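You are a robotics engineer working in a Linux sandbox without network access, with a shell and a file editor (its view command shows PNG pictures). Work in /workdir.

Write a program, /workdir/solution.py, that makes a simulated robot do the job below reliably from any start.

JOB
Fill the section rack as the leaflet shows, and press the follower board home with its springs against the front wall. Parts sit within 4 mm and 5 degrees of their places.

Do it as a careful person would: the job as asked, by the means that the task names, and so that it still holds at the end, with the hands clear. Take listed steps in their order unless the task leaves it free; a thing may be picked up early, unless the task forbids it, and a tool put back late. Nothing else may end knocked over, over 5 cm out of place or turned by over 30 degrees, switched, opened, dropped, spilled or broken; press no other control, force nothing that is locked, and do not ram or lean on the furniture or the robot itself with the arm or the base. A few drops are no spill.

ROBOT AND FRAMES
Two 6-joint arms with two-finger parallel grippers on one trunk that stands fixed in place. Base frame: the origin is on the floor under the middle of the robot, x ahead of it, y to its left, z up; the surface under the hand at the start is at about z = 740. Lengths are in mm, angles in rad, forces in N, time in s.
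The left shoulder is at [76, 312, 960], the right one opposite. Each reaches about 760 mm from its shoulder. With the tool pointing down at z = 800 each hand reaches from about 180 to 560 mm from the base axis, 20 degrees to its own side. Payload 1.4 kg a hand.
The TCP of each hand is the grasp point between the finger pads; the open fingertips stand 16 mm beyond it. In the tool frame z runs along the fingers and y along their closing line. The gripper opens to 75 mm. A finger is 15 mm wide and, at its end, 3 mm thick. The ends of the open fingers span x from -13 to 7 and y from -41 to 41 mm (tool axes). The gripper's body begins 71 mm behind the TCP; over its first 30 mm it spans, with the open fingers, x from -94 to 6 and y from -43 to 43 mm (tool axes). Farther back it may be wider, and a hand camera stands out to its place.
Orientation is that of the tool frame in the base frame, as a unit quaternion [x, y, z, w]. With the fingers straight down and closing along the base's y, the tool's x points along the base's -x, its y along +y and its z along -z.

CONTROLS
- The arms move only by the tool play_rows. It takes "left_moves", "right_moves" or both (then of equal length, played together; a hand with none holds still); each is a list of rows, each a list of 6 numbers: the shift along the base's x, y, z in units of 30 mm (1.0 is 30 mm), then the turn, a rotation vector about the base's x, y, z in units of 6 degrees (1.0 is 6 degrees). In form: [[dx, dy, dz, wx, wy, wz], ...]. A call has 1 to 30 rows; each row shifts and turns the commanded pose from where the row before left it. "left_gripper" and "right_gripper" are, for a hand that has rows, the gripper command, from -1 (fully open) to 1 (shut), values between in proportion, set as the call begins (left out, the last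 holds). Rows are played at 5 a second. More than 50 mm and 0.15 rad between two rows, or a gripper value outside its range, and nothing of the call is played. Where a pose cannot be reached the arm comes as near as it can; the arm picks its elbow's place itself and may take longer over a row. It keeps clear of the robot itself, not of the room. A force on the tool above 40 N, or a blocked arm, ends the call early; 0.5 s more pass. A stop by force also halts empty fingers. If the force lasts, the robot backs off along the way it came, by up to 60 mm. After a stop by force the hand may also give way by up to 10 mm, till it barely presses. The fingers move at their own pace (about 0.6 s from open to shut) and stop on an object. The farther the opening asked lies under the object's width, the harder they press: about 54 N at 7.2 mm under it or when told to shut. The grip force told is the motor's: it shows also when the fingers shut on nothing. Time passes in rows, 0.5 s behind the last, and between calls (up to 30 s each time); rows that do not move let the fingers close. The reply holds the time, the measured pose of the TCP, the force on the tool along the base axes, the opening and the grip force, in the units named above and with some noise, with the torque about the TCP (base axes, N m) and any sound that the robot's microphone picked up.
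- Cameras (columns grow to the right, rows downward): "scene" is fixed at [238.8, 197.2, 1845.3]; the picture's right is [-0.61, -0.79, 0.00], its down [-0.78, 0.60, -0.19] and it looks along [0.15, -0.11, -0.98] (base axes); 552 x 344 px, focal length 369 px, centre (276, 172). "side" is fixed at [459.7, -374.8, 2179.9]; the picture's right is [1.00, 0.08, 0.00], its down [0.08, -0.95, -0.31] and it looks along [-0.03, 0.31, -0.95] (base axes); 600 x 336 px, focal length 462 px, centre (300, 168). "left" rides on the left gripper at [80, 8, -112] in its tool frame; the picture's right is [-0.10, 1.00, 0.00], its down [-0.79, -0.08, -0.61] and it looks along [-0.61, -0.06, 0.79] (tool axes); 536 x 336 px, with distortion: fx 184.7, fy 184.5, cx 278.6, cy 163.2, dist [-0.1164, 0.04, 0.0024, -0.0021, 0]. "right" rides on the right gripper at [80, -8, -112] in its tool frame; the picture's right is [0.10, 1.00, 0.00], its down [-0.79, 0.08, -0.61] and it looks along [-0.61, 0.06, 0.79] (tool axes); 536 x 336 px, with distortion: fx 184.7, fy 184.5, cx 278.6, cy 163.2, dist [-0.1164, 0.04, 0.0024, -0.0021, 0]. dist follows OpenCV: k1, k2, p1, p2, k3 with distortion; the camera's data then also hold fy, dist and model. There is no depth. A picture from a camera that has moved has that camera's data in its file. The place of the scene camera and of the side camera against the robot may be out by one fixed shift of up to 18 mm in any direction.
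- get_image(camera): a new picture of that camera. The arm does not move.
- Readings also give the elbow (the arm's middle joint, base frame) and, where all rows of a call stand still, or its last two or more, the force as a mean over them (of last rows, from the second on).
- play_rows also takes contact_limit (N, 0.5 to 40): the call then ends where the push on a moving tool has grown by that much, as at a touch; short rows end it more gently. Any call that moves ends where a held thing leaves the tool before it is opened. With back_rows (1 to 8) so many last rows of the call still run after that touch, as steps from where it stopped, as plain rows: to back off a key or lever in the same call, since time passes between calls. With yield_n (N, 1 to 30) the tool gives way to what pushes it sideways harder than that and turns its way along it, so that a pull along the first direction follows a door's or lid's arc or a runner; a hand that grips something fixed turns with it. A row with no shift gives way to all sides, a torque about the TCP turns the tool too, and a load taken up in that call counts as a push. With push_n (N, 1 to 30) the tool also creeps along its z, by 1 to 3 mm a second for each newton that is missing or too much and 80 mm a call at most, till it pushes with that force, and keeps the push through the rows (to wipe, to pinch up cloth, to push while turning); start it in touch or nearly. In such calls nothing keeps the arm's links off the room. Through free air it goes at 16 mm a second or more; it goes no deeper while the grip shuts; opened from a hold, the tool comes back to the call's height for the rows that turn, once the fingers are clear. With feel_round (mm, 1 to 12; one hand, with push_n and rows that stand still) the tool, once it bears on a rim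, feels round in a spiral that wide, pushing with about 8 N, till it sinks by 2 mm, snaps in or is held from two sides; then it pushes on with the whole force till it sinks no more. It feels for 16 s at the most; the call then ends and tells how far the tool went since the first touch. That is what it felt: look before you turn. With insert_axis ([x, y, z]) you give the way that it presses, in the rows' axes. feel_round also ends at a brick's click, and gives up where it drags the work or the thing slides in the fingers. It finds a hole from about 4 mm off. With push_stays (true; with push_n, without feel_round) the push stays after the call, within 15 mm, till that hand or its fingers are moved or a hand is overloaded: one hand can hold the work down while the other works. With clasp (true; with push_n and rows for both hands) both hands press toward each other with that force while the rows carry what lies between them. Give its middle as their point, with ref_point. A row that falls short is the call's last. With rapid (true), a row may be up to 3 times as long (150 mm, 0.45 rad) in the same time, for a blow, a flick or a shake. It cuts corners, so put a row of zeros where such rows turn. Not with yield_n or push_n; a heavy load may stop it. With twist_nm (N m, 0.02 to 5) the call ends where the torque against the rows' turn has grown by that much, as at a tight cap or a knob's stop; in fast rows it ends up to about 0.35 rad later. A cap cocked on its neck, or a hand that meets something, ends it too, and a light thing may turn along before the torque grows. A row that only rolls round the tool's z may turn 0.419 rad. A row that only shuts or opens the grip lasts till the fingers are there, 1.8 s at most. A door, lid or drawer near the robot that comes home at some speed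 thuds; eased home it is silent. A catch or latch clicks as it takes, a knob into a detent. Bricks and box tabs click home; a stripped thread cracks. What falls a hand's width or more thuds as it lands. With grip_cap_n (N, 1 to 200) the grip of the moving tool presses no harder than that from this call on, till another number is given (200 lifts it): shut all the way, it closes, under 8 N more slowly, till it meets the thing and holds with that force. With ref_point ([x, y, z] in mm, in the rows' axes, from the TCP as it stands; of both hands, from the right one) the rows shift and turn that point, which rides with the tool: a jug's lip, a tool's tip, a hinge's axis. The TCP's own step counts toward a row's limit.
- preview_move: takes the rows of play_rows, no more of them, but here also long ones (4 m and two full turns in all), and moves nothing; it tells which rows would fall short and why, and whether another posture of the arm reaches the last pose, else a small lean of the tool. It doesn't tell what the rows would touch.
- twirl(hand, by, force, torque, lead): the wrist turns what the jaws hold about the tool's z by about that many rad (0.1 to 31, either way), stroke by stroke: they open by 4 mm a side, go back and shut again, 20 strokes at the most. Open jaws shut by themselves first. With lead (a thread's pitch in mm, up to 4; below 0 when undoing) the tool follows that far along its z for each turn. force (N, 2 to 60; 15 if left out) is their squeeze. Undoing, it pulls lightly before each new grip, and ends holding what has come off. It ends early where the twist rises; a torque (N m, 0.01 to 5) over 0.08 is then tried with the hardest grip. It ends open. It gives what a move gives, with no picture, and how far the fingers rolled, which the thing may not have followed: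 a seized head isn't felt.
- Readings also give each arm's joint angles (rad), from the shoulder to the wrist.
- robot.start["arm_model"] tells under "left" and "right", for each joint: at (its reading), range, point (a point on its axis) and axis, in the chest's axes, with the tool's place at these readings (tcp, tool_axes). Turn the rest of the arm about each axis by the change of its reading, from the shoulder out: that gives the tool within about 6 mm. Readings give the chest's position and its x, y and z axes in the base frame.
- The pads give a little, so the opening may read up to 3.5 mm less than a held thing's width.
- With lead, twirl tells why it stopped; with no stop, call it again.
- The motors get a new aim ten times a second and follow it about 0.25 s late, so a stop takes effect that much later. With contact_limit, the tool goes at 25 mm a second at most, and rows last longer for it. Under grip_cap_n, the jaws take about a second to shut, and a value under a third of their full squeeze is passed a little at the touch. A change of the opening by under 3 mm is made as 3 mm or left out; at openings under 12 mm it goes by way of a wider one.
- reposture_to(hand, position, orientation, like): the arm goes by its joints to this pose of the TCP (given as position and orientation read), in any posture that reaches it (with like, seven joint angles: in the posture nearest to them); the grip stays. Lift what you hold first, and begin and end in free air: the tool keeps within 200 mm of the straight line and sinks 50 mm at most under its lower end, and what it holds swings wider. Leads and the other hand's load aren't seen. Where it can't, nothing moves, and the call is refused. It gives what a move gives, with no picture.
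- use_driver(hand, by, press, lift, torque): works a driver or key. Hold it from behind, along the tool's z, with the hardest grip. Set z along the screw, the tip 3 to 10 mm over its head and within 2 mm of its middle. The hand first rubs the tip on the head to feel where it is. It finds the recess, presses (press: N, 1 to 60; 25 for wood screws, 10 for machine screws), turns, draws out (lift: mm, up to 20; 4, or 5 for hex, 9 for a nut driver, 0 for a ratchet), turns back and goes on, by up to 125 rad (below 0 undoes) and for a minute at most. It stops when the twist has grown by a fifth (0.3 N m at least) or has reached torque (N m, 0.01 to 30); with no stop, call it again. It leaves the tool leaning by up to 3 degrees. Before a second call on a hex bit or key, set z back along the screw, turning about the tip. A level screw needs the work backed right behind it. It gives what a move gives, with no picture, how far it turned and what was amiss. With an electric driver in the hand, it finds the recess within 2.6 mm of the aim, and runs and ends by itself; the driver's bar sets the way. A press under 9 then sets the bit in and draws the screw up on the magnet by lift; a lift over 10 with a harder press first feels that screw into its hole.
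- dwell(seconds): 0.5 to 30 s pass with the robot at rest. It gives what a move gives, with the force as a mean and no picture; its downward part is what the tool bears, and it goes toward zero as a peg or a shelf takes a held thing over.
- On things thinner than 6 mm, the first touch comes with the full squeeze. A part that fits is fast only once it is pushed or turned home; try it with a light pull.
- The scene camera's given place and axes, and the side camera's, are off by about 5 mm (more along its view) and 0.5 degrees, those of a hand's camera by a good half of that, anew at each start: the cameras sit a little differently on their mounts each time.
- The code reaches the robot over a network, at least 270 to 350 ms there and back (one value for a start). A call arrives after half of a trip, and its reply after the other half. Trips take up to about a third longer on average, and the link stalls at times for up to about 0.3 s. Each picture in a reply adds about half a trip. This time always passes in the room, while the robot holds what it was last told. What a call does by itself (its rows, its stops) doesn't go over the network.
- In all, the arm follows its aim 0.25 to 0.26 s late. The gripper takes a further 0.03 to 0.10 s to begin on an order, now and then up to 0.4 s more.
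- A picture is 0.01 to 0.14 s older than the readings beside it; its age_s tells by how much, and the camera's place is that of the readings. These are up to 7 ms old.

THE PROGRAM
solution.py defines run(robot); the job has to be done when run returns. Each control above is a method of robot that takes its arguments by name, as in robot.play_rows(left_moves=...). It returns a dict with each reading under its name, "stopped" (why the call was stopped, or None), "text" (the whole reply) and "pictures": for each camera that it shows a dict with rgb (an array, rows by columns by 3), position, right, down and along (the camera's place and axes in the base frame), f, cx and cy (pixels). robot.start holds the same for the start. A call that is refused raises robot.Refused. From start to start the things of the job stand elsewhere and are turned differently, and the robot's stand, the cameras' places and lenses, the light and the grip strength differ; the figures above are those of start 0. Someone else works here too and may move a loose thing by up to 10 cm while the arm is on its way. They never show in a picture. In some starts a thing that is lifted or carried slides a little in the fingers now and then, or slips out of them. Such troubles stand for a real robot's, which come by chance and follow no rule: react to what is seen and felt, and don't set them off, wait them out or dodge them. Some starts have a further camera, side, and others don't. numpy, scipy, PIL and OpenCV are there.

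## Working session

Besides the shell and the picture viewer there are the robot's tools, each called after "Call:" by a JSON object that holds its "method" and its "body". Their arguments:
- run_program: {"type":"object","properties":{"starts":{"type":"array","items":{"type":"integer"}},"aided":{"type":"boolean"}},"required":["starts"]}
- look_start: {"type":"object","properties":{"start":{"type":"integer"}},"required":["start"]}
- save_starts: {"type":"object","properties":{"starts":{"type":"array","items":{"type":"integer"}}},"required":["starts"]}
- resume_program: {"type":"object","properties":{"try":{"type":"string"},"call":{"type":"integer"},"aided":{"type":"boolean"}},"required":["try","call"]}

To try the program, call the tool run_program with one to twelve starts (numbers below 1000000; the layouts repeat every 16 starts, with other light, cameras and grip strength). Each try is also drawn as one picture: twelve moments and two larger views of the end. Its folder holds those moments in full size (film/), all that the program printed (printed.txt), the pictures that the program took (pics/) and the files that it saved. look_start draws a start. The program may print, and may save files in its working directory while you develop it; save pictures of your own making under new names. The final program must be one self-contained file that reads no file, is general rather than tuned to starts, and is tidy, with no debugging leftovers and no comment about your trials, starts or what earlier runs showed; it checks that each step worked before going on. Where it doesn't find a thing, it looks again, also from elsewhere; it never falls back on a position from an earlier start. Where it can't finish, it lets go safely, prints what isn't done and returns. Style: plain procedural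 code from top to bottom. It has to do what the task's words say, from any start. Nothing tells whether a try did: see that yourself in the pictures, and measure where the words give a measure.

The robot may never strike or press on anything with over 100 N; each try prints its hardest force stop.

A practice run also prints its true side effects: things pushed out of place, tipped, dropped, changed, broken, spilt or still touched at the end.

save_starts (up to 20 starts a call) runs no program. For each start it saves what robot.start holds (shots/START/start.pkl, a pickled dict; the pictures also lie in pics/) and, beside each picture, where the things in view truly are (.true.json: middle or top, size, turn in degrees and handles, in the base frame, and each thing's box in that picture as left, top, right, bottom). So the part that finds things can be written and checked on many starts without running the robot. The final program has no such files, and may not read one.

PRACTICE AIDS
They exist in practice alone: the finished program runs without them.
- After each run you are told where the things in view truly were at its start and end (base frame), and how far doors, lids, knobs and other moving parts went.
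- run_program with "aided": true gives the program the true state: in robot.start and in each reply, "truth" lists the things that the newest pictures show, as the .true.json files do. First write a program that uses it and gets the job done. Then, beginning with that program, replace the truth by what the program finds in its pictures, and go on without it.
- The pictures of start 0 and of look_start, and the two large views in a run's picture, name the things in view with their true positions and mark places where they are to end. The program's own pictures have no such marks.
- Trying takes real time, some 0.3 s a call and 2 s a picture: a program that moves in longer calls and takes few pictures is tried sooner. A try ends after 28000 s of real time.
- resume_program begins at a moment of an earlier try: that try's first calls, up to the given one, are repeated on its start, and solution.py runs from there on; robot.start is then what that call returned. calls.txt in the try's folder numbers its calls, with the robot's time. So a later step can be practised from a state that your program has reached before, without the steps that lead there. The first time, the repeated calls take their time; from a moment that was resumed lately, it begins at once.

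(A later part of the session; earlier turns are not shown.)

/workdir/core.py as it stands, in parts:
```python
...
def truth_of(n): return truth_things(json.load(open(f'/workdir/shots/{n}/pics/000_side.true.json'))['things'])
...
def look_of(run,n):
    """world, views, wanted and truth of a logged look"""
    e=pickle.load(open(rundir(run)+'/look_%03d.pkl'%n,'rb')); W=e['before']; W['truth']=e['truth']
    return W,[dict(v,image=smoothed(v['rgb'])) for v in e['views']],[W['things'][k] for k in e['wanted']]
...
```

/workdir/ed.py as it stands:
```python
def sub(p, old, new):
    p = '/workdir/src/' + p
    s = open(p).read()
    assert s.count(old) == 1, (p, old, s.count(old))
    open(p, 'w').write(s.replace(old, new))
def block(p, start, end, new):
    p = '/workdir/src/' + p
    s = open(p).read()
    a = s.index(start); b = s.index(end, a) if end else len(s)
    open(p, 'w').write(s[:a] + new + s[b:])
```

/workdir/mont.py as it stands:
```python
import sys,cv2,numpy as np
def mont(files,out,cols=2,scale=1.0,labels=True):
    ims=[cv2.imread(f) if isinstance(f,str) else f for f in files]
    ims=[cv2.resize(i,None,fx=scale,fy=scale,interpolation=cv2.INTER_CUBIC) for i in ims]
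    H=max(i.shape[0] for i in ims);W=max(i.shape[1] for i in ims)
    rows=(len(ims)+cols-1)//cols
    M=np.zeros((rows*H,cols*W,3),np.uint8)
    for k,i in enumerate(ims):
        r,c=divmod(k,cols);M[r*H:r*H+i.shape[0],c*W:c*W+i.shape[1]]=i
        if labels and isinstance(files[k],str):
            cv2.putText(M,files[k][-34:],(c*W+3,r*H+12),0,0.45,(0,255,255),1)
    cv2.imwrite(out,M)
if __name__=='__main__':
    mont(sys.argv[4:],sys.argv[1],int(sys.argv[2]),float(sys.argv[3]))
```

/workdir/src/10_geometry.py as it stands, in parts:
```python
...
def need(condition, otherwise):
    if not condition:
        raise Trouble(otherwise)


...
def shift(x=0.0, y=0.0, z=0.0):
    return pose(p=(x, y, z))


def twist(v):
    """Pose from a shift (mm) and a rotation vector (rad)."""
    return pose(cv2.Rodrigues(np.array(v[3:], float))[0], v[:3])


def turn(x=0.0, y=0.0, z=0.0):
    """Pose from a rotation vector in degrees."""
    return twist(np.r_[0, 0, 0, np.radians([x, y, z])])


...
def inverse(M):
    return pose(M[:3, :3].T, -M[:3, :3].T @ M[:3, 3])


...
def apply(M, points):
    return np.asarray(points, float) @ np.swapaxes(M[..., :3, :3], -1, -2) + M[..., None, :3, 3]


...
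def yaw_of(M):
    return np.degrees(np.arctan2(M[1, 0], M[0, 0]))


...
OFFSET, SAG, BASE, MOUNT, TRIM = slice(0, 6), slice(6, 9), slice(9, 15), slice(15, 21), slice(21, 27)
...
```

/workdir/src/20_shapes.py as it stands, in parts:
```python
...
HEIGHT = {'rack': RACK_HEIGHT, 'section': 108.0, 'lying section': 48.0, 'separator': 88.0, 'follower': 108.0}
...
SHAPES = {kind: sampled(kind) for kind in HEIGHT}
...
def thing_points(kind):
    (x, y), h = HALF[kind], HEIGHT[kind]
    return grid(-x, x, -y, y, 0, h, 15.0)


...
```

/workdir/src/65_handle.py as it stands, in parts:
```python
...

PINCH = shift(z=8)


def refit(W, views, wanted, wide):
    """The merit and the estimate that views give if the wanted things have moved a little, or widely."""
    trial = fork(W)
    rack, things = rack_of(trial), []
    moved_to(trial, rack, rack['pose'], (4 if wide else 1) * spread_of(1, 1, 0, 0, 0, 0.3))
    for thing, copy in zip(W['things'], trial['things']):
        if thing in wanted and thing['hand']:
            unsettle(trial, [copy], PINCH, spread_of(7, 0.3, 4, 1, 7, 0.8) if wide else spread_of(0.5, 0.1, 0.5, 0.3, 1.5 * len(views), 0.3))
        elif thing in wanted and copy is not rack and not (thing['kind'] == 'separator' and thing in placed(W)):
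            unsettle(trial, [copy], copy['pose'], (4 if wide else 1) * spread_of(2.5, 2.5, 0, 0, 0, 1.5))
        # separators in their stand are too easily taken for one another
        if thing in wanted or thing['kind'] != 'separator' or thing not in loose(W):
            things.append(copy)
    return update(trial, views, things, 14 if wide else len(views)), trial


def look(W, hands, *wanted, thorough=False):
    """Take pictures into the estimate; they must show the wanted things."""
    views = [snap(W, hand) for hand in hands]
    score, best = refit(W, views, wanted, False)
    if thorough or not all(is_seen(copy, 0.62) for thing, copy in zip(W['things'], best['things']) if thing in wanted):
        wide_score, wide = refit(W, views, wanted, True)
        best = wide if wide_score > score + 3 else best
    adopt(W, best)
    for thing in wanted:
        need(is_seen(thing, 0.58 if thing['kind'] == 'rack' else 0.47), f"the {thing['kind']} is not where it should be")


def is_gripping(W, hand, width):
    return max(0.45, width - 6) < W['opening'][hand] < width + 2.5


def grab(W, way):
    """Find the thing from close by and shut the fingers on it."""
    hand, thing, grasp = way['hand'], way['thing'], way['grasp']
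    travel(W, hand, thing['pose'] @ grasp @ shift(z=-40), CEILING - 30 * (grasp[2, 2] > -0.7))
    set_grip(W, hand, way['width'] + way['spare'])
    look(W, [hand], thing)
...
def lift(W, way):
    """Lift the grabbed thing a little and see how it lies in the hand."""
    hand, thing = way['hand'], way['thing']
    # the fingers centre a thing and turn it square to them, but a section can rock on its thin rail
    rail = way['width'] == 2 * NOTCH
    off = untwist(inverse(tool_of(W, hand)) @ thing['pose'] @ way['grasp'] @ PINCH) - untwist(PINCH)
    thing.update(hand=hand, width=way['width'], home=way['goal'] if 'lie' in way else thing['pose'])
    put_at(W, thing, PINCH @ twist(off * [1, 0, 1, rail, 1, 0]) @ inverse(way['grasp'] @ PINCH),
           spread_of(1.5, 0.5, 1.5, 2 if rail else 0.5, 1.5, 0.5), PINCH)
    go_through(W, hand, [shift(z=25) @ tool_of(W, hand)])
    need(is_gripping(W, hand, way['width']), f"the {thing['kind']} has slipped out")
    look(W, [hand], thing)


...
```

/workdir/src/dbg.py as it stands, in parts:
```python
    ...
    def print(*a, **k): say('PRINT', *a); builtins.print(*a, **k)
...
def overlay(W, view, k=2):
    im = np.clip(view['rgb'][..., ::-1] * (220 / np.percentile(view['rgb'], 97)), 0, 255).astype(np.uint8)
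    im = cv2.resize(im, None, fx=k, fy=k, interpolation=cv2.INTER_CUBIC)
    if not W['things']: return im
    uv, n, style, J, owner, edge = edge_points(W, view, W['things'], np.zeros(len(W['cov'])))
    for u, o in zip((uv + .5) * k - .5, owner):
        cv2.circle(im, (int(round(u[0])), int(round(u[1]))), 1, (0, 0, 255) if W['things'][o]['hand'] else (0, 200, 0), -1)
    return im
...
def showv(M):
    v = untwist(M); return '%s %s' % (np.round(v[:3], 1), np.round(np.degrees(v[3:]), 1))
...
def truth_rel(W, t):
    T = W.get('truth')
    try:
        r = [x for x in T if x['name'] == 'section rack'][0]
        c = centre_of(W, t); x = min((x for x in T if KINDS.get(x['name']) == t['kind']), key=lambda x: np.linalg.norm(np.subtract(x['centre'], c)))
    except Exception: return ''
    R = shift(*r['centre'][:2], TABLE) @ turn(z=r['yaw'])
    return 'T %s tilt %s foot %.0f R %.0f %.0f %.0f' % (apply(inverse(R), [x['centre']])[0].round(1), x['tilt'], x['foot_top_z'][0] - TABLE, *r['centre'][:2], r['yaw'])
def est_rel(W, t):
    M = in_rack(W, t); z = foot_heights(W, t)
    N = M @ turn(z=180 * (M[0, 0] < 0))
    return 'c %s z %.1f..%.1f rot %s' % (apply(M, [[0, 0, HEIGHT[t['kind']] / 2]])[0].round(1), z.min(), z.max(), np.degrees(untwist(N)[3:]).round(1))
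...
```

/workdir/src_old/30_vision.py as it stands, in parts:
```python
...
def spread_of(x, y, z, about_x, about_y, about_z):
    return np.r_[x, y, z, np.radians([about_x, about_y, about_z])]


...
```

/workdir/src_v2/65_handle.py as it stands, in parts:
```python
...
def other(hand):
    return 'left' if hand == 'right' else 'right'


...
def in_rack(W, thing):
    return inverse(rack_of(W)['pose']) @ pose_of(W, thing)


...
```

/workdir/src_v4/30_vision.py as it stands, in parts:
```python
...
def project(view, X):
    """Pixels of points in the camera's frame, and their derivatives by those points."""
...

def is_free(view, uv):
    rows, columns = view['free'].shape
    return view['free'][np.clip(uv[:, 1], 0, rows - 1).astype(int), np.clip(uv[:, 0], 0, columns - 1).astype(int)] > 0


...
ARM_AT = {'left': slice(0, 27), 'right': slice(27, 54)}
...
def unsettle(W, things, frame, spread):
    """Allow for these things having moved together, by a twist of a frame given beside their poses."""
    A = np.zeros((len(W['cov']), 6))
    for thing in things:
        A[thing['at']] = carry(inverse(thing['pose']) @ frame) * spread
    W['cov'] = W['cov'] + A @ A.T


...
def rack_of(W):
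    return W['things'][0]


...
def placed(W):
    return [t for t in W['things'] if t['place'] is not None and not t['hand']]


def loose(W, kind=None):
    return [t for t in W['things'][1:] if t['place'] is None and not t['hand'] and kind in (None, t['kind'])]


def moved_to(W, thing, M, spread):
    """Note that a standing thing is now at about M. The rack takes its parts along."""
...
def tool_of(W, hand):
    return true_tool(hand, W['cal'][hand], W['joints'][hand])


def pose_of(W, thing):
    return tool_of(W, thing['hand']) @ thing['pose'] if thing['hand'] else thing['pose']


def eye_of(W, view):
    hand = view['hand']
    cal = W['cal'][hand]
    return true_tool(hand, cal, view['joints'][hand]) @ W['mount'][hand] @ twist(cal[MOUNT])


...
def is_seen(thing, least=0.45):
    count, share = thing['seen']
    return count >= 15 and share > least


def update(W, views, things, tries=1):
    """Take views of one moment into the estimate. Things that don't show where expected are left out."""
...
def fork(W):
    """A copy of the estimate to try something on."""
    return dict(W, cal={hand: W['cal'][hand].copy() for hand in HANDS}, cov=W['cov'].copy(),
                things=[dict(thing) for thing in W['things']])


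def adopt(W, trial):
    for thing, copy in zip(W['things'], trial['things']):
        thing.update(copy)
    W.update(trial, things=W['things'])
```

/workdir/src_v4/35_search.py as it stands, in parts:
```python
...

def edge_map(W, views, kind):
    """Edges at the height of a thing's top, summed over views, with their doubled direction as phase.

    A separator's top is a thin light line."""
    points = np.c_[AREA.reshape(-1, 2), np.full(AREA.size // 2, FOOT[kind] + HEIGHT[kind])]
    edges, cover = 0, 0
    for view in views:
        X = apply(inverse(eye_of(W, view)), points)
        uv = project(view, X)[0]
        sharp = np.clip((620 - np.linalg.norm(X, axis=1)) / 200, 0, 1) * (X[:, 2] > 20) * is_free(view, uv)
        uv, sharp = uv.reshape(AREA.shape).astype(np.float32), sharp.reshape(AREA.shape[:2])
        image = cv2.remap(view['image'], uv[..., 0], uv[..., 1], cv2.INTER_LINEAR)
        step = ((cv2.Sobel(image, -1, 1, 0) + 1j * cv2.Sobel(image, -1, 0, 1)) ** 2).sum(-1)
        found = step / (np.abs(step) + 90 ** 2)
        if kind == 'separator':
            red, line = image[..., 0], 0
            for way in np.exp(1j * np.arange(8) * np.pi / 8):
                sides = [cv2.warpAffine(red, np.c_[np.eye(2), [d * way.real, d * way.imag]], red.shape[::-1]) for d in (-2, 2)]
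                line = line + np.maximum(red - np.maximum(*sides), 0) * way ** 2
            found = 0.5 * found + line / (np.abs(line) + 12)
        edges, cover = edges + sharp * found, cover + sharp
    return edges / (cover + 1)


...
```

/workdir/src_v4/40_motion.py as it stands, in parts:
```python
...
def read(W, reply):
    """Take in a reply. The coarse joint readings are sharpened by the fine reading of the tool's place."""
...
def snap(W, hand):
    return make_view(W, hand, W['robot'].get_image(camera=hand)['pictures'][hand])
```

```bash
cd /workdir && cat t31.py; python3 - <<'EOF'
from core import *
for n in range(16):
    for m in (n,n+16,n+32,n+48):
        if os.path.exists(f'/workdir/shots/{m}/pics/000_side.true.json'):
            T=truth_of(m); print(n,[(k[:3],M[:2,3].round().tolist(),round(yaw_of(M))) for k,M in T if k in('rack','follower')],[M[:2,3].round().tolist() for k,M in T if k=='separator'][:1]); break
EOF
```

```text
import core
from core import *
from plan_draw import draw
def world(n):
    W=pickle.load(open('v/W%d.pkl'%(48+n),'rb')); W['unchecked']=[]
    forget(W,W['things'])
    for k,M in truth_of(n): add_thing(W,k,M,standing(k,1,1))
    note_table(W)
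    return W
S=[];EX=[]
def fmove(W,way):
    t=way['thing']; S.append('[%s %s%d %s %.1f (%.0f,%.0f)>(%.0f,%.0f,%.0f)]'%({3.0:'wall',11.5:'drag'}.get(way['width'],'move'),t['kind'][:3],W['things'].index(t),way['hand'][0],way['cost'],*t['pose'][:2,3],*way['goal'][:2,3],yaw_of(inverse(t['pose'])@way['goal'])))
    moved_to(W,t,way['goal'],np.zeros(6)); EX.append((t['kind'],way['goal']))
def fpick(W,way):
    t=way['thing']; q=joints_for(way['hand'],W['cal'][way['hand']],rack_of(W)['pose']@posed(t['kind'],way['goal'],0,0,110)@way['grasp'])
    h=release_height(W,t,way['goal'],way['grasp'],way['width']+4)
    S.append('%s%d:%.1f/%.0f/h%.0f'%(way['hand'][0],W['things'].index(t),way['cost'],np.degrees(q[2]),h-way['goal'][2,3]))
def finsert(W,t,place):
    t['place']=place; t['pose']=rack_of(W)['pose']@place
core.move,core.drag,core.lift,core.insert=fmove,fmove,fpick,finsert
core.make_room=core.grab=core.seat_parts=lambda *a:0
if __name__=='__main__':
  for n in map(int,sys.argv[1:]):
    S.clear();EX.clear(); W=world(n); t0=t1=time.time()
    try: bring_rack_near(W); t1=time.time(); fill_rack(W)
    except Trouble as e: S.append('TROUBLE %s'%e)
    print(n,'%.0fs+%.0fs'%(t1-t0,time.time()-t1),' '.join(S),flush=True)
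    cv2.imwrite('v/plan%02d.png'%n,draw(truth_of(n),str(n),extra=EX))
0 [('rac', [501.0, 31.0], 3), ('fol', [475.0, -310.0], -180)] [[475.0, 439.0]]
1 [('rac', [486.0, 77.0], -90), ('fol', [475.0, -260.0], -180)] [[475.0, 489.0]]
2 [('rac', [481.0, 37.0], -99), ('fol', [475.0, -310.0], -180)] [[475.0, 439.0]]
3 [('rac', [448.0, -11.0], -81), ('fol', [425.0, -360.0], -180)] [[425.0, 389.0]]
4 [('rac', [440.0, 129.0], -89), ('fol', [425.0, -210.0], -180)] [[425.0, 539.0]]
5 [('rac', [360.0, 40.0], -90), ('fol', [375.0, -310.0], 180)] [[375.0, 439.0]]
6 [('rac', [401.0, 150.0], -86), ('fol', [425.0, -210.0], -180)] [[425.0, 539.0]]
7 [('rac', [451.0, 54.0], -93), ('fol', [425.0, -310.0], -180)] [[425.0, 439.0]]
8 [('rac', [406.0, -10.0], 169), ('fol', [425.0, -360.0], -180)] [[425.0, 389.0]]
9 [('rac', [506.0, 78.0], -96), ('fol', [475.0, -260.0], -180)] [[475.0, 489.0]]
10 [('rac', [441.0, -26.0], -86), ('fol', [475.0, -360.0], -180)] [[475.0, 389.0]]
11 [('rac', [453.0, 83.0], -88), ('fol', [425.0, -260.0], -180)] [[425.0, 489.0]]
12 [('rac', [495.0, -64.0], -86), ('fol', [525.0, -410.0], -180)] [[525.0, 339.0]]
13 [('rac', [431.0, 11.0], -87), ('fol', [425.0, -360.0], -180)] [[425.0, 389.0]]
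14 [('rac', [400.0, -49.0], -92), ('fol', [425.0, -410.0], -180)] [[425.0, 339.0]]
15 [('rac', [485.0, 102.0], -94), ('fol', [525.0, -260.0], -180)] [[525.0, 489.0]]
```

```bash
cd /workdir && cp -r src src_v5 && cat ed.py && python3 - <<'EOF'
from ed import *
sub('src/35_search.py','''def edge_map(W, views, kind):''','''def edges_in(image, faint):
    """A picture's edges as numbers under 1 with the doubled direction of their slope as phase."""
    step = ((cv2.Sobel(image, -1, 1, 0) + 1j * cv2.Sobel(image, -1, 0, 1)) ** 2).sum(-1)
    return step / (np.abs(step) + faint ** 2)


def likeness(W, views, kind, poses):
    """How well the edges of a thing at each of many poses lie on those of the views, to within some 2 mm."""
    points, along, total = SHAPES[kind]['points'][::2], SHAPES[kind]['along'][::2], 0
    for view in views:
        M = inverse(eye_of(W, view)) @ poses
        X = apply(M, points).reshape(-1, 3)
        uv, D = project(view, X)
        way = np.einsum('nij,nj->ni', D, (along @ M[:, :3, :3].swapaxes(1, 2)).reshape(-1, 3)) @ [1, 1j]
        blur = 1.2 * view['focal'][0] / np.linalg.norm(X[::50], axis=1).mean()
        edges = gaussian_filter(edges_in(view['image'], 45), blur) * view['free']
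        match = -(pixels_at(edges, uv) * np.conj(way / (np.abs(way) + 0.1)) ** 2).real * (X[:, 2] > 20)
        total = total + match.reshape(len(poses), -1).mean(1)
    return total


def likeliest(W, views, kind, poses, count):
    """The numbers of the poses that match the views best and differ from each other."""
    scores, found = likeness(W, views, kind, poses), []
    corners = apply(poses, thing_points(kind)[[0, -1]])
    for _ in range(count):
        found.append(scores.argmax())
        scores[np.abs(corners - corners[found[-1]]).max((1, 2)) < 7] = -np.inf
    return found


def edge_map(W, views, kind):''')
sub('src/35_search.py','''        step = ((cv2.Sobel(image, -1, 1, 0) + 1j * cv2.Sobel(image, -1, 0, 1)) ** 2).sum(-1)
        found = step / (np.abs(step) + 90 ** 2)
''','''        found = edges_in(image, 90)
''')
sub('src/30_vision.py','''def is_free(view, uv):
    rows, columns = view['free'].shape
    return view['free'][np.clip(uv[:, 1], 0, rows - 1).astype(int), np.clip(uv[:, 0], 0, columns - 1).astype(int)] > 0
''','''def pixels_at(image, uv):
    u, v = np.clip(uv + 0.5, 0, np.subtract(image.shape[1::-1], 1)).astype(int).T
    return image[v, u]


def is_free(view, uv):
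    return pixels_at(view['free'], uv) > 0
''')
block('src/65_handle.py','PINCH = shift(z=8)','def is_gripping','''PINCH = shift(z=8)
# How a thing may have slid and swung between the fingers.
SLIDES = np.array([PINCH @ shift(x, 0, z) @ turn(y=angle) @ inverse(PINCH)
                   for x, z, angle in product(range(-36, 37, 3), range(-9, 19, 3), np.arange(-21, 22, 1.5))])


def refit(W, views, wanted, wide=False, slide=np.eye(4)):
    """The merit and the estimate that views give if the wanted things have moved a little, or widely."""
    trial = fork(W)
    rack, things = rack_of(trial), []
    moved_to(trial, rack, rack['pose'], (4 if wide else 1) * spread_of(1, 1, 0, 0, 0, 0.3))
    for thing, copy in zip(W['things'], trial['things']):
        if thing in wanted and thing['hand']:
            # boards stay square to the pads
            give, mm = 1 if thing['kind'] == 'section' else 0.1, 0.5 if slide[0, 3] == 0 else 3
            copy['pose'] = slide @ copy['pose']
            unsettle(trial, [copy], PINCH, spread_of(mm, 0.1 * give, mm, mm * 0.6 * give, 1.5 * len(views), 0.3 * give))
        elif thing in wanted and copy is not rack and not (thing['kind'] == 'separator' and thing in placed(W)):
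            unsettle(trial, [copy], copy['pose'], (4 if wide else 1) * spread_of(2.5, 2.5, 0, 0, 0, 1.5))
        # separators in their stand are too easily taken for one another
        if thing in wanted or thing['kind'] != 'separator' or thing not in loose(W):
            things.append(copy)
    return update(trial, views, things, 14 if wide else len(views)), trial


def estimate(W, views, wanted, thorough):
    """Of the small, the wide and the sliding moves of the wanted things, take that which fits the views best."""
    score, best = refit(W, views, wanted)
    results = [(score + 3, best)]
    for thing, copy in zip(W['things'], best['things']):
        if thing in wanted and thing['hand'] and (thorough or not is_seen(copy, 0.7)):
            slides = SLIDES[likeliest(best, views, thing['kind'], tool_of(best, thing['hand']) @ SLIDES @ thing['pose'], 3)]
            results += [refit(W, views, wanted, slide=slide @ shift(x=1e-3)) for slide in slides]
    if not all(is_seen(copy, 0.62) for thing, copy in zip(W['things'], best['things']) if thing in wanted and not thing['hand']):
        results.append(refit(W, views, wanted, wide=True))
    adopt(W, max(results, key=lambda result: result[0])[1])


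def look(W, hands, *wanted, thorough=False):
    """Take pictures into the estimate; they must show the wanted things."""
    estimate(W, [snap(W, hand) for hand in hands], wanted, thorough)
    for thing in wanted:
        need(is_seen(thing, 0.58 if thing['kind'] == 'rack' else 0.47), f"the {thing['kind']} is not where it should be")


''')
sub('src/65_handle.py','spread_of(1.5, 0.5, 1.5, 2 if rail else 0.5, 1.5, 0.5), PINCH)','spread_of(1.5, 0.5, 1.5, 2 if rail else 0.25, 1.5, 0.3), PINCH)')
EOF
cat > t51.py <<'EOF'
from core import *
import re
from multiprocessing import Pool
def job(a):
    run,n,old=a
    W,views,wanted=look_of(run,n); t0=time.process_time()
    estimate(W,views,wanted,True); t=wanted[-1]
    m=re.search(r'T \[(.*?)\]',truth_rel(W,t)); T=np.array(m.group(1).split(),float)
    c=apply(in_rack(W,t),[[0,0,HEIGHT[t['kind']]/2]])[0]
    return run,n,t['kind'],old-T,c-T,t['seen'][1],time.process_time()-t0
jobs=[]
for f in sorted(glob.glob('/workdir/runs/041*/out.txt')):
    for b in open(f).read().split('\n-- ')[1:]:
        m=re.search(r'(\d+) insert .*? c \[(.*?)\]',b)
        if m and b[:3] in sys.argv[1]: jobs.append((f.split('/')[-2],int(m.group(1)),np.array(m.group(2).split(),float)))
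with Pool(os.cpu_count()) as p: R=p.map(job,jobs)
for r in R:
    if max(np.abs(r[3]).max(),np.abs(r[4]).max())>2.5: print(r[0],r[1],r[2],r[3].round(1),r[4].round(1),'%.2f %.1fs'%r[5:])
print(len(R),'rms old',np.sqrt(np.mean([r[3]**2 for r in R],0)),'new',np.sqrt(np.mean([r[4]**2 for r in R],0)),'share',np.percentile([r[5] for r in R],[0,10,50]))
EOF
nproc; time OMP_NUM_THREADS=1 python3 t51.py sep,sec
```

```text
def sub(p, old, new):
    p = '/workdir/src/' + p
    s = open(p).read()
    assert s.count(old) == 1, (p, old, s.count(old))
    open(p, 'w').write(s.replace(old, new))
def block(p, start, end, new):
    p = '/workdir/src/' + p
    s = open(p).read()
    a = s.index(start); b = s.index(end, a) if end else len(s)
    open(p, 'w').write(s[:a] + new + s[b:])
2Traceback (most recent call last):
  File "<stdin>", line 2, in <module>
  File "/workdir/ed.py", line 3, in sub
    s = open(p).read()
        ~~~~^^^
FileNotFoundError: [Errno 2] No such file or directory: '/workdir/src/src/35_search.py'
multiprocessing.pool.RemoteTraceback: 
"""
Traceback (most recent call last):
  File "/workdir/t51.py", line 7, in job
    estimate(W,views,wanted,True); t=wanted[-1]
    ^^^^^^^^
NameError: name 'estimate' is not defined
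"""

The above exception was the direct cause of the following exception:

Traceback (most recent call last):
  File "/workdir/t51.py", line 16, in <module>
    with Pool(os.cpu_count()) as p: R=p.map(job,jobs)
                                      ~~~~~^^^^^^^^^^
NameError: name 'estimate' is not defined

real	0m0.709s
user	0m0.594s
sys	0m0.096s
```

```bash
cd /workdir && python3 - <<'EOF'
from ed import *
sub('35_search.py','''def edge_map(W, views, kind):''','''def edges_in(image, faint):
    """A picture's edges as numbers under 1 with the doubled direction of their slope as phase."""
    step = ((cv2.Sobel(image, -1, 1, 0) + 1j * cv2.Sobel(image, -1, 0, 1)) ** 2).sum(-1)
    return step / (np.abs(step) + faint ** 2)


def likeness(W, views, kind, poses):
    """How well the edges of a thing at each of many poses lie on those of the views, to within some 2 mm."""
    points, along, total = SHAPES[kind]['points'][::2], SHAPES[kind]['along'][::2], 0
    for view in views:
        M = inverse(eye_of(W, view)) @ poses
        X = apply(M, points).reshape(-1, 3)
        uv, D = project(view, X)
        way = np.einsum('nij,nj->ni', D, (along @ M[:, :3, :3].swapaxes(1, 2)).reshape(-1, 3)) @ [1, 1j]
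        blur = 1.2 * view['focal'][0] / np.linalg.norm(X[::50], axis=1).mean()
        edges = gaussian_filter(edges_in(view['image'], 45), blur) * view['free']
        match = -(pixels_at(edges, uv) * np.conj(way / (np.abs(way) + 0.1)) ** 2).real * (X[:, 2] > 20)
        total = total + match.reshape(len(poses), -1).mean(1)
    return total


def likeliest(W, views, kind, poses, count):
    """The numbers of the poses that match the views best and differ from each other."""
    scores, found = likeness(W, views, kind, poses), []
    corners = apply(poses, thing_points(kind)[[0, -1]])
    for _ in range(count):
        found.append(scores.argmax())
        scores[np.abs(corners - corners[found[-1]]).max((1, 2)) < 7] = -np.inf
    return found


def edge_map(W, views, kind):''')
sub('35_search.py','''        step = ((cv2.Sobel(image, -1, 1, 0) + 1j * cv2.Sobel(image, -1, 0, 1)) ** 2).sum(-1)
        found = step / (np.abs(step) + 90 ** 2)
''','''        found = edges_in(image, 90)
''')
sub('30_vision.py','''def is_free(view, uv):
    rows, columns = view['free'].shape
    return view['free'][np.clip(uv[:, 1], 0, rows - 1).astype(int), np.clip(uv[:, 0], 0, columns - 1).astype(int)] > 0
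''','''def pixels_at(image, uv):
    u, v = np.clip(uv + 0.5, 0, np.subtract(image.shape[1::-1], 1)).astype(int).T
    return image[v, u]


def is_free(view, uv):
    return pixels_at(view['free'], uv) > 0
''')
block('65_handle.py','PINCH = shift(z=8)','def is_gripping','''PINCH = shift(z=8)
# How a thing may have slid and swung between the fingers.
SLIDES = np.array([PINCH @ shift(x, 0, z) @ turn(y=angle) @ inverse(PINCH)
                   for x, z, angle in product(range(-36, 37, 3), range(-9, 19, 3), np.arange(-21, 22, 1.5))])


def refit(W, views, wanted, wide=False, slide=None):
    """The merit and the estimate that views give if the wanted things have moved a little, or widely, or slid."""
    trial = fork(W)
    rack, things = rack_of(trial), []
    moved_to(trial, rack, rack['pose'], (4 if wide else 1) * spread_of(1, 1, 0, 0, 0, 0.3))
    for thing, copy in zip(W['things'], trial['things']):
        if thing in wanted and thing['hand']:
            # boards stay square to the pads
            give = 1 if thing['kind'] == 'section' else 0.1
            unsettle(trial, [copy], PINCH, spread_of(0.5, 0.1 * give, 0.5, 0.3 * give, 1.5 * len(views), 0.3 * give))
            if slide is not None:
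                copy['pose'] = slide @ copy['pose']
                unsettle(trial, [copy], PINCH, spread_of(3, 0.3 * give, 3, give, 0, 0.8 * give))
        elif thing in wanted and copy is not rack and not (thing['kind'] == 'separator' and thing in placed(W)):
            unsettle(trial, [copy], copy['pose'], (4 if wide else 1) * spread_of(2.5, 2.5, 0, 0, 0, 1.5))
        # separators in their stand are too easily taken for one another
        if thing in wanted or thing['kind'] != 'separator' or thing not in loose(W):
            things.append(copy)
    return update(trial, views, things, 14 if wide else len(views)), trial


def estimate(W, views, wanted, thorough):
    """Of the small, the wide and the sliding moves of the wanted things, take that which fits the views best."""
    score, first = refit(W, views, wanted)
    results = [(score + 3, first)]
    copies = [(thing, copy) for thing, copy in zip(W['things'], first['things']) if thing in wanted]
    for thing, copy in copies:
        if thing['hand'] and (thorough or not is_seen(copy, 0.7)):
            poses = tool_of(first, thing['hand']) @ SLIDES @ thing['pose']
            results += [refit(W, views, wanted, slide=SLIDES[k]) for k in likeliest(first, views, thing['kind'], poses, 3)]
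    if not all(thing['hand'] or is_seen(copy, 0.62) for thing, copy in copies):
        results.append(refit(W, views, wanted, wide=True))
    adopt(W, max(results, key=lambda result: result[0])[1])


def look(W, hands, *wanted, thorough=False):
    """Take pictures into the estimate; they must show the wanted things."""
    estimate(W, [snap(W, hand) for hand in hands], wanted, thorough)
    for thing in wanted:
        need(is_seen(thing, 0.58 if thing['kind'] == 'rack' else 0.47), f"the {thing['kind']} is not where it should be")


''')
sub('65_handle.py','spread_of(1.5, 0.5, 1.5, 2 if rail else 0.5, 1.5, 0.5), PINCH)','spread_of(1.5, 0.5, 1.5, 2 if rail else 0.25, 1.5, 0.3), PINCH)')
EOF
time OMP_NUM_THREADS=1 python3 t51.py sep,sec
```

```text
041_start112 10 separator [-83.6  35.5   0.4] [-83.8  35.3   0.7] 0.64 5.8s
041_start112 111 section [ 0.7 -0.5 -2.5] [ 0.6 -0.5 -2.6] 0.73 2.6s
041_start113 26 separator [-2.6  0.7  1. ] [-1.3  0.6  3.7] 0.62 2.4s
041_start118 10 separator [29.2  0.9  2.6] [-0.6  1.1  0.3] 0.86 2.3s
041_start119 28 section [ 1.5 -0.3 -0.8] [ 2.8 -0.1 -0.7] 0.68 2.6s
041_start120 5 separator [ 2.6 -0.8 -0.5] [ 2.8 -0.8 -0.6] 0.74 2.5s
041_start122 27 separator [ 1.1 -0.7  4.6] [0.4 0.3 2.3] 0.52 2.5s
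041_start123 17 separator [ 2.8 -2.9  5.8] [-2.1 -0.2  0.3] 0.67 2.5s
121 rms old [8.11 3.33 1.2 ] new [7.68 3.3  0.99] share [0.52 0.64 0.72]
real	2m44.354s
user	4m51.189s
sys	0m15.668s
```

```bash
cd /workdir && cat > t52.py <<'EOF'
from core import *
ims=[]
for a in sys.argv[1:]:
    run,n=a.split(':'); W,views,wanted=look_of(run,int(n)); estimate(W,views,wanted,True); t=wanted[-1]
    print(a,t['seen'],est_rel(W,t),truth_rel(W,t))
    row=[]
    for v in views:
        uv=project(v,apply(inverse(eye_of(W,v))@pose_of(W,t),[[0,0,44]]))[0][0]
        x0=int(np.clip(uv[0]-80,0,536-160)); y0=int(np.clip(uv[1]-80,0,336-160))
        row.append(overlay(W,v,3)[y0*3:y0*3+480,x0*3:x0*3+480])
        if v['hand']!=t['hand']: row.append(overlay(dict(W,things=[]),v,3)[y0*3:y0*3+480,x0*3:x0*3+480])
    ims.append(np.hstack(row))
cv2.imwrite('v/a.png',np.vstack(ims))
EOF
python3 t52.py 041_start113:26 041_start122:27; grep -B4 -A6 " 26 insert" runs/041_start113/out.txt | cut -c1-150
```

```text
041_start113:26 (137, np.float64(0.6186089631001048)) c [ -4.3 -43.4 180.7] z 125.0..148.8 rot [ 0.1 -6.  -0.3] T [ -3. -44. 177.] tilt 4 foot 126 R 366 63 -90
041_start122:27 (154, np.float64(0.5174229417894067)) c [ -7.8 -41.3 182.3] z 134.2..142.4 rot [-0.3 -2.1 -1.9] T [ -8.2 -41.6 180. ] tilt 3 foot 129 R 401 -14 -87
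-- separator 12 at [478. 460.] left cost 0.0 G [ 0.   0.  82.5] [180.   0. 180.] -> [  0. -40.] 0 t 843.2
   24 grab      81 c [-392.6  109.9   51.7] z 7.3..8.1 rot [-1.2 -1.5 89.5] T [-393.  109.   52.] tilt 1 foot 8 R 366 63 -90
      grip 1.1
   25 lift      94 c [-392.9  112.    74.6] z 29.8..31.6 rot [-1.4 -2.1 89. ] T [-393.  111.   76.] tilt 2 foot 32 R 366 63 -90
   26 insert    78/81 c [ -5.6 -43.3 178. ] z 126.0..142.3 rot [ 0.2 -4.1 -0.3] T [ -3. -44. 177.] tilt 4 foot 126 R 366 63 -90
   27 line_up   77/70 c [  0.4 -40.1 171.4] z 115.3..140.0 rot [ 1.2 -6.2  0.3] T [  0. -40. 171.] tilt 5 foot 118 R 366 63 -90
      lined     c [ -2.  -41.1 171.5] z 118.4..137.0 rot [ 2.  -4.7 -0. ] q3 84
   28 enter_sep 78/75 c [ -5.3 -41.3 162.2] z 112.8..123.7 rot [ 1.1 -2.8 -0. ] T [ -5. -41. 162.] tilt 1 foot 116 R 366 63 -90
      lined     c [ -1.4 -40.6 158.9] z 109.3..120.7 rot [ 0.6 -2.9 -0. ] q3 83
   29 enter_sep 79/78 c [ -5.8 -40.9 147.5] z 92.4..115.0 rot [-0.2  5.8 -0.2] T [ -6. -41. 148.] tilt 6 foot 92 R 366 63 -90
   30 line_up   79/62 c [  1.2 -40.3 171.4] z 112.6..143.0 rot [ 0.9 -7.7  0.2] T [ -1. -40. 172.] tilt 4 foot 120 R 366 63 -90
```

View /workdir/v/a.png

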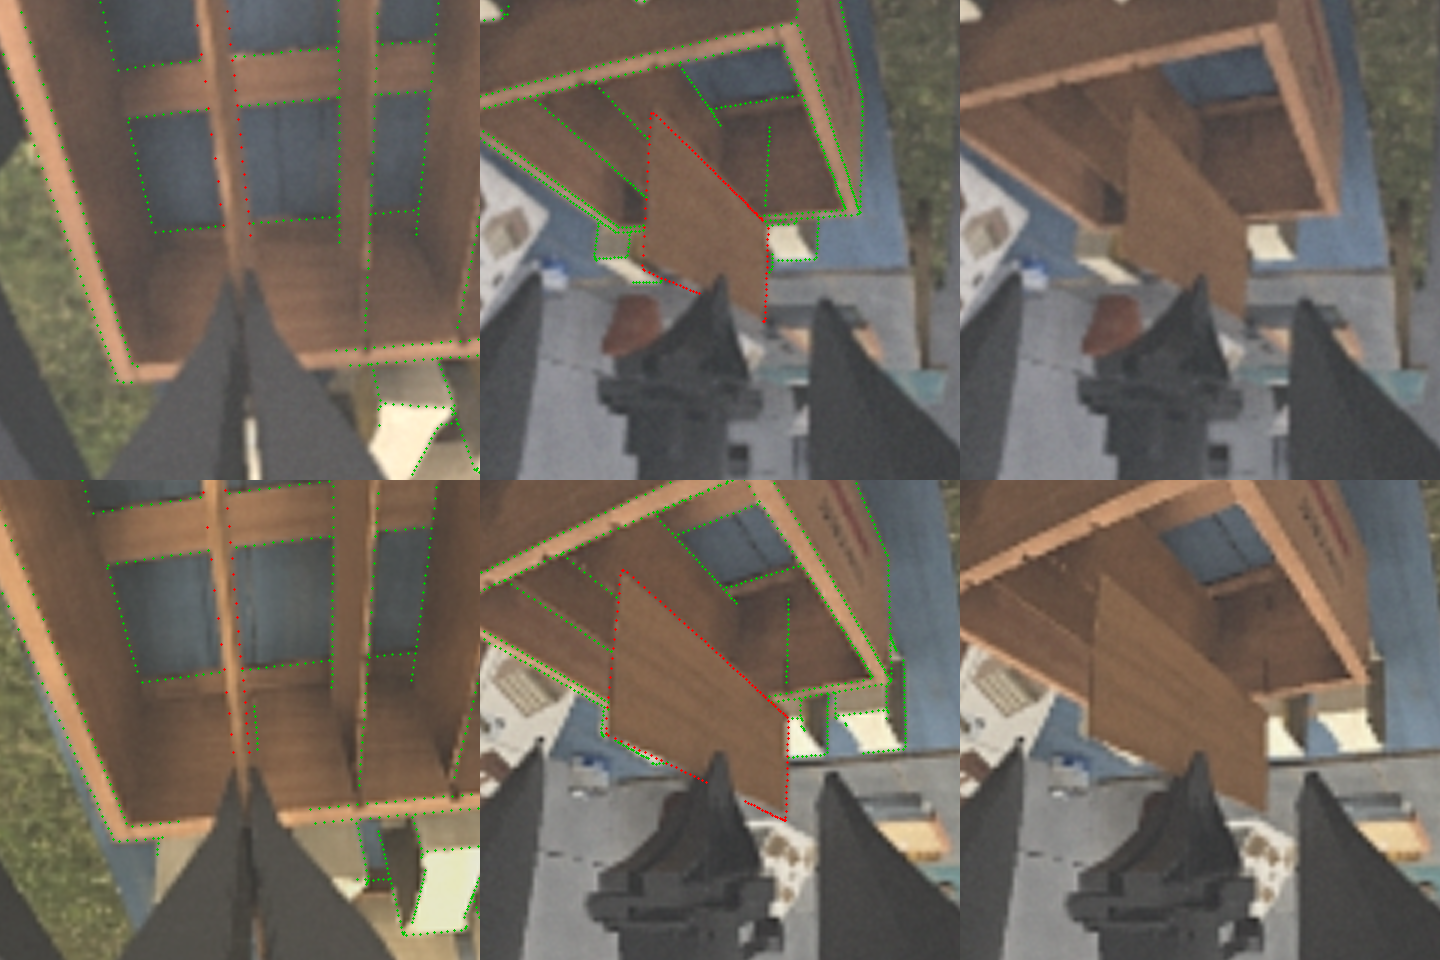

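```bash
cd /workdir && cat > t53.py <<'EOF'
from core import *
ims=[]
for run,n in [('041_start122',6),('041_start122',8),('041_start122',13),('041_start122',14),('041_start122',26),('041_start122',27),('041_start123',10),('041_start123',17),('041_start120',5),('041_start113',26)]:
    W,views,wanted=look_of(run,n); t=wanted[-1]; v=[v for v in views if v['hand']==t['hand']][0]
    M=t['pose']; cam=W['mount'][t['hand']]@twist(W['cal'][t['hand']][MOUNT])
    print(run,n,'cam',W['mount'][t['hand']][:3,3].round(1),cam[:3,3].round(1),'sd',np.sqrt(np.diag(W['cov']))[ARM_AT[t['hand']]][MOUNT][:3])
    im=overlay(dict(W,things=[]),v,6)
    for y,z,c in ((1,88,(0,0,255)),(-1,88,(0,0,255)),(1,0,(0,255,0)),(-1,0,(0,255,0))):
        uv=project(v,apply(inverse(cam)@M,[(x,y,z) for x in range(-113,114,12)]))[0]
        for u in (uv+.5)*6-.5: cv2.circle(im,(int(round(u[0])),int(round(u[1]))),1,c,-1)
    x0=int(project(v,apply(inverse(cam),[(0,0,10)]))[0][0,0]*6)-110
    ims.append(im[:1000,x0:x0+160])
cv2.imwrite('v/a.png',np.hstack(ims))
EOF
python3 t53.py
```

```text
041_start122 6 cam [  80.1    8.  -110.9] [  81.     5.8 -115.5] sd [0.72 1.08 0.76]
041_start122 8 cam [  80.1    8.  -110.9] [  81.     5.2 -115.5] sd [0.58 0.99 0.68]
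041_start122 13 cam [  80.1    8.  -110.9] [  80.9    5.1 -115.5] sd [0.58 0.94 0.65]
041_start122 14 cam [  80.1    8.  -110.9] [  80.9    4.9 -115.5] sd [0.5  0.93 0.64]
041_start122 26 cam [  80.1    8.  -110.9] [  80.8    4.9 -115.8] sd [0.5  0.85 0.6 ]
041_start122 27 cam [  80.1    8.  -110.9] [  80.8    4.8 -115.7] sd [0.45 0.84 0.6 ]
041_start123 10 cam [  79.8    7.7 -110.5] [  81.7    9.3 -111.6] sd [0.5  0.73 0.57]
041_start123 17 cam [  79.8    7.7 -110.5] [  81.6    9.4 -111.8] sd [0.45 0.62 0.5 ]
041_start120 5 cam [  80.     7.8 -111. ] [  82.5    6.1 -115.1] sd [0.59 1.06 0.74]
041_start113 26 cam [  79.8    8.  -110.8] [  82.4    9.4 -113.3] sd [0.44 0.67 0.5 ]
```

View /workdir/v/a.png

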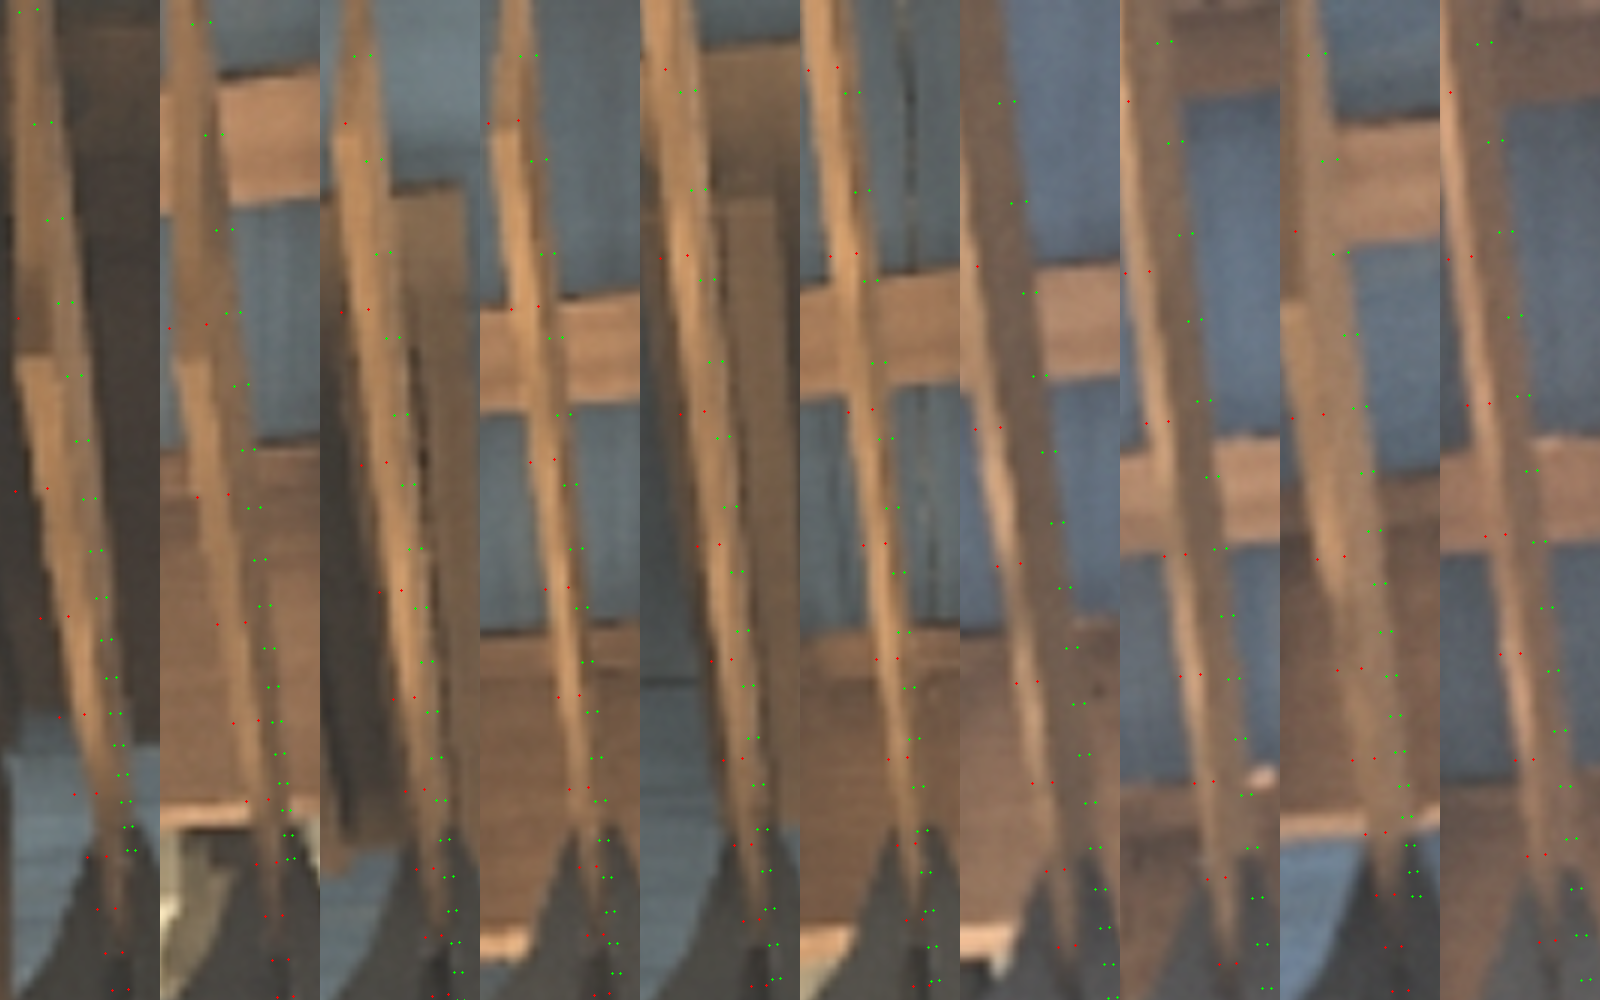

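```bash
cd /workdir && cat > t54.py <<'EOF'
from core import *
for a in sys.argv[1:]:
    run,n=a.split(':'); W,views,wanted=look_of(run,int(n)); t=wanted[-1]; i=W['things'].index(t)
    print(a,truth_rel(W,t))
    s,first=refit(W,views,wanted); print(' narrow %.0f'%s,est_rel(first,first['things'][i]),first['things'][i]['seen'][1])
    poses=tool_of(first,t['hand'])@SLIDES@t['pose']; L=likeness(first,views,t['kind'],poses)
    for k in likeliest(first,views,t['kind'],poses,4):
        M=inverse(rack_of(first)['pose'])@poses[k]
        print('  cand %.3f'%L[k],apply(M,[[0,0,44]])[0].round(1),showv(inverse(PINCH)@SLIDES[k]@PINCH))
        for r in range(3):
            s,tr=refit(W,views,wanted,slide=SLIDES[k]); print('      %.0f'%s,est_rel(tr,tr['things'][i]),'%.2f'%tr['things'][i]['seen'][1])
EOF
python3 t54.py 041_start113:26 041_start122:27
```

```text
041_start113:26 T [ -3. -44. 177.] tilt 4 foot 126 R 366 63 -90
 narrow 827 c [ -4.3 -43.4 180.7] z 125.0..148.8 rot [ 0.1 -6.  -0.3] 0.6186089631001048
  cand 0.357 [ -3.5 -43.4 176.2] [0. 0. 3.] [0. 0. 0.]
      816 c [ -3.9 -43.6 173.8] z 111.6..149.4 rot [ 0.3 -9.6 -0.1] 0.55
      816 c [ -3.8 -43.6 173.8] z 111.6..149.4 rot [ 0.3 -9.6 -0.1] 0.55
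      815 c [ -3.8 -43.6 173.9] z 111.6..149.4 rot [ 0.3 -9.6 -0.1] 0.55
  cand 0.320 [-12.5 -43.4 175.7] [9. 0. 3.] [0. 0. 0.]
      853 c [ -7.3 -43.1 177.5] z 125.4..141.8 rot [ 0.1 -4.2 -0.1] 0.81
      815 c [ -6.  -43.4 173.4] z 110.7..149.5 rot [ 0.3 -9.9  0.1] 0.55
      816 c [ -6.  -43.4 173.5] z 110.8..149.5 rot [ 0.3 -9.8  0.1] 0.56
  cand 0.320 [  3.3 -43.4 176.7] [-6.  0.  3.] [ 0.  -1.5  0. ]
      813 c [ -2.2 -43.7 174.1] z 111.8..149.6 rot [ 0.3 -9.6 -0.1] 0.52
      813 c [ -2.2 -43.7 174.1] z 111.8..149.6 rot [ 0.3 -9.6 -0.1] 0.52
      855 c [ -4.  -43.4 178.3] z 126.1..142.7 rot [ 0.1 -4.2 -0.4] 0.81
  cand 0.311 [ -2.3 -43.4 179.4] [-3.  0.  0.] [0. 3. 0.]
      855 c [ -4.7 -43.4 178.2] z 126.0..142.6 rot [ 0.2 -4.2 -0.3] 0.81
      855 c [ -4.7 -43.4 178.2] z 126.0..142.6 rot [ 0.2 -4.2 -0.3] 0.81
      855 c [ -4.7 -43.4 178.2] z 126.0..142.6 rot [ 0.2 -4.2 -0.3] 0.81
041_start122:27 T [ -8.2 -41.6 180. ] tilt 3 foot 129 R 401 -14 -87
 narrow 839 c [ -7.8 -41.3 182.3] z 134.2..142.4 rot [-0.3 -2.1 -1.9] 0.5174229417894067
  cand 0.492 [ -8.1 -41.4 179.6] [3. 0. 0.] [0.  1.5 0. ]
      823 c [ -7.9 -41.4 178.9] z 129.6..140.3 rot [-0.1 -2.7 -1.9] 0.45
      823 c [ -7.8 -41.2 189.4] z 144.2..146.7 rot [-0.4  0.6 -2.1] 0.45
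      823 c [ -7.8 -41.2 189.4] z 144.2..146.7 rot [-0.4  0.6 -2.1] 0.45
  cand 0.429 [ -1.5 -41.6 181.1] [-3.  0.  0.] [0. 0. 0.]
      825 c [ -7.1 -41.3 189.8] z 144.5..147.1 rot [-0.4  0.7 -2.1] 0.48
      826 c [ -7.1 -41.3 189.7] z 144.5..147.0 rot [-0.4  0.7 -2.1] 0.47
      825 c [ -7.1 -41.3 189.7] z 144.4..147.1 rot [-0.4  0.7 -2.1] 0.47
  cand 0.409 [-17.6 -41.1 180.3] [12.  0. -3.] [0.  1.5 0. ]
      828 c [ -9.8 -41.1 188.7] z 143.3..146.2 rot [-0.4  0.7 -2.1] 0.45
      828 c [ -9.8 -41.1 188.7] z 143.3..146.2 rot [-0.4  0.7 -2.1] 0.45
      828 c [ -9.8 -41.1 188.7] z 143.3..146.2 rot [-0.4  0.7 -2.1] 0.45
  cand 0.408 [ -5.7 -41.4 176.7] [3. 0. 3.] [ 0.  -1.5  0. ]
      826 c [ -5.6 -41.5 176. ] z 120.9..143.5 rot [-0.2 -5.7 -1.9] 0.44
      826 c [ -5.6 -41.5 176. ] z 120.9..143.5 rot [-0.2 -5.7 -1.9] 0.44
      863 c [ -8.4 -41.3 179.6] z 126.9..144.7 rot [-0.2 -4.5 -1.8] 0.68
```

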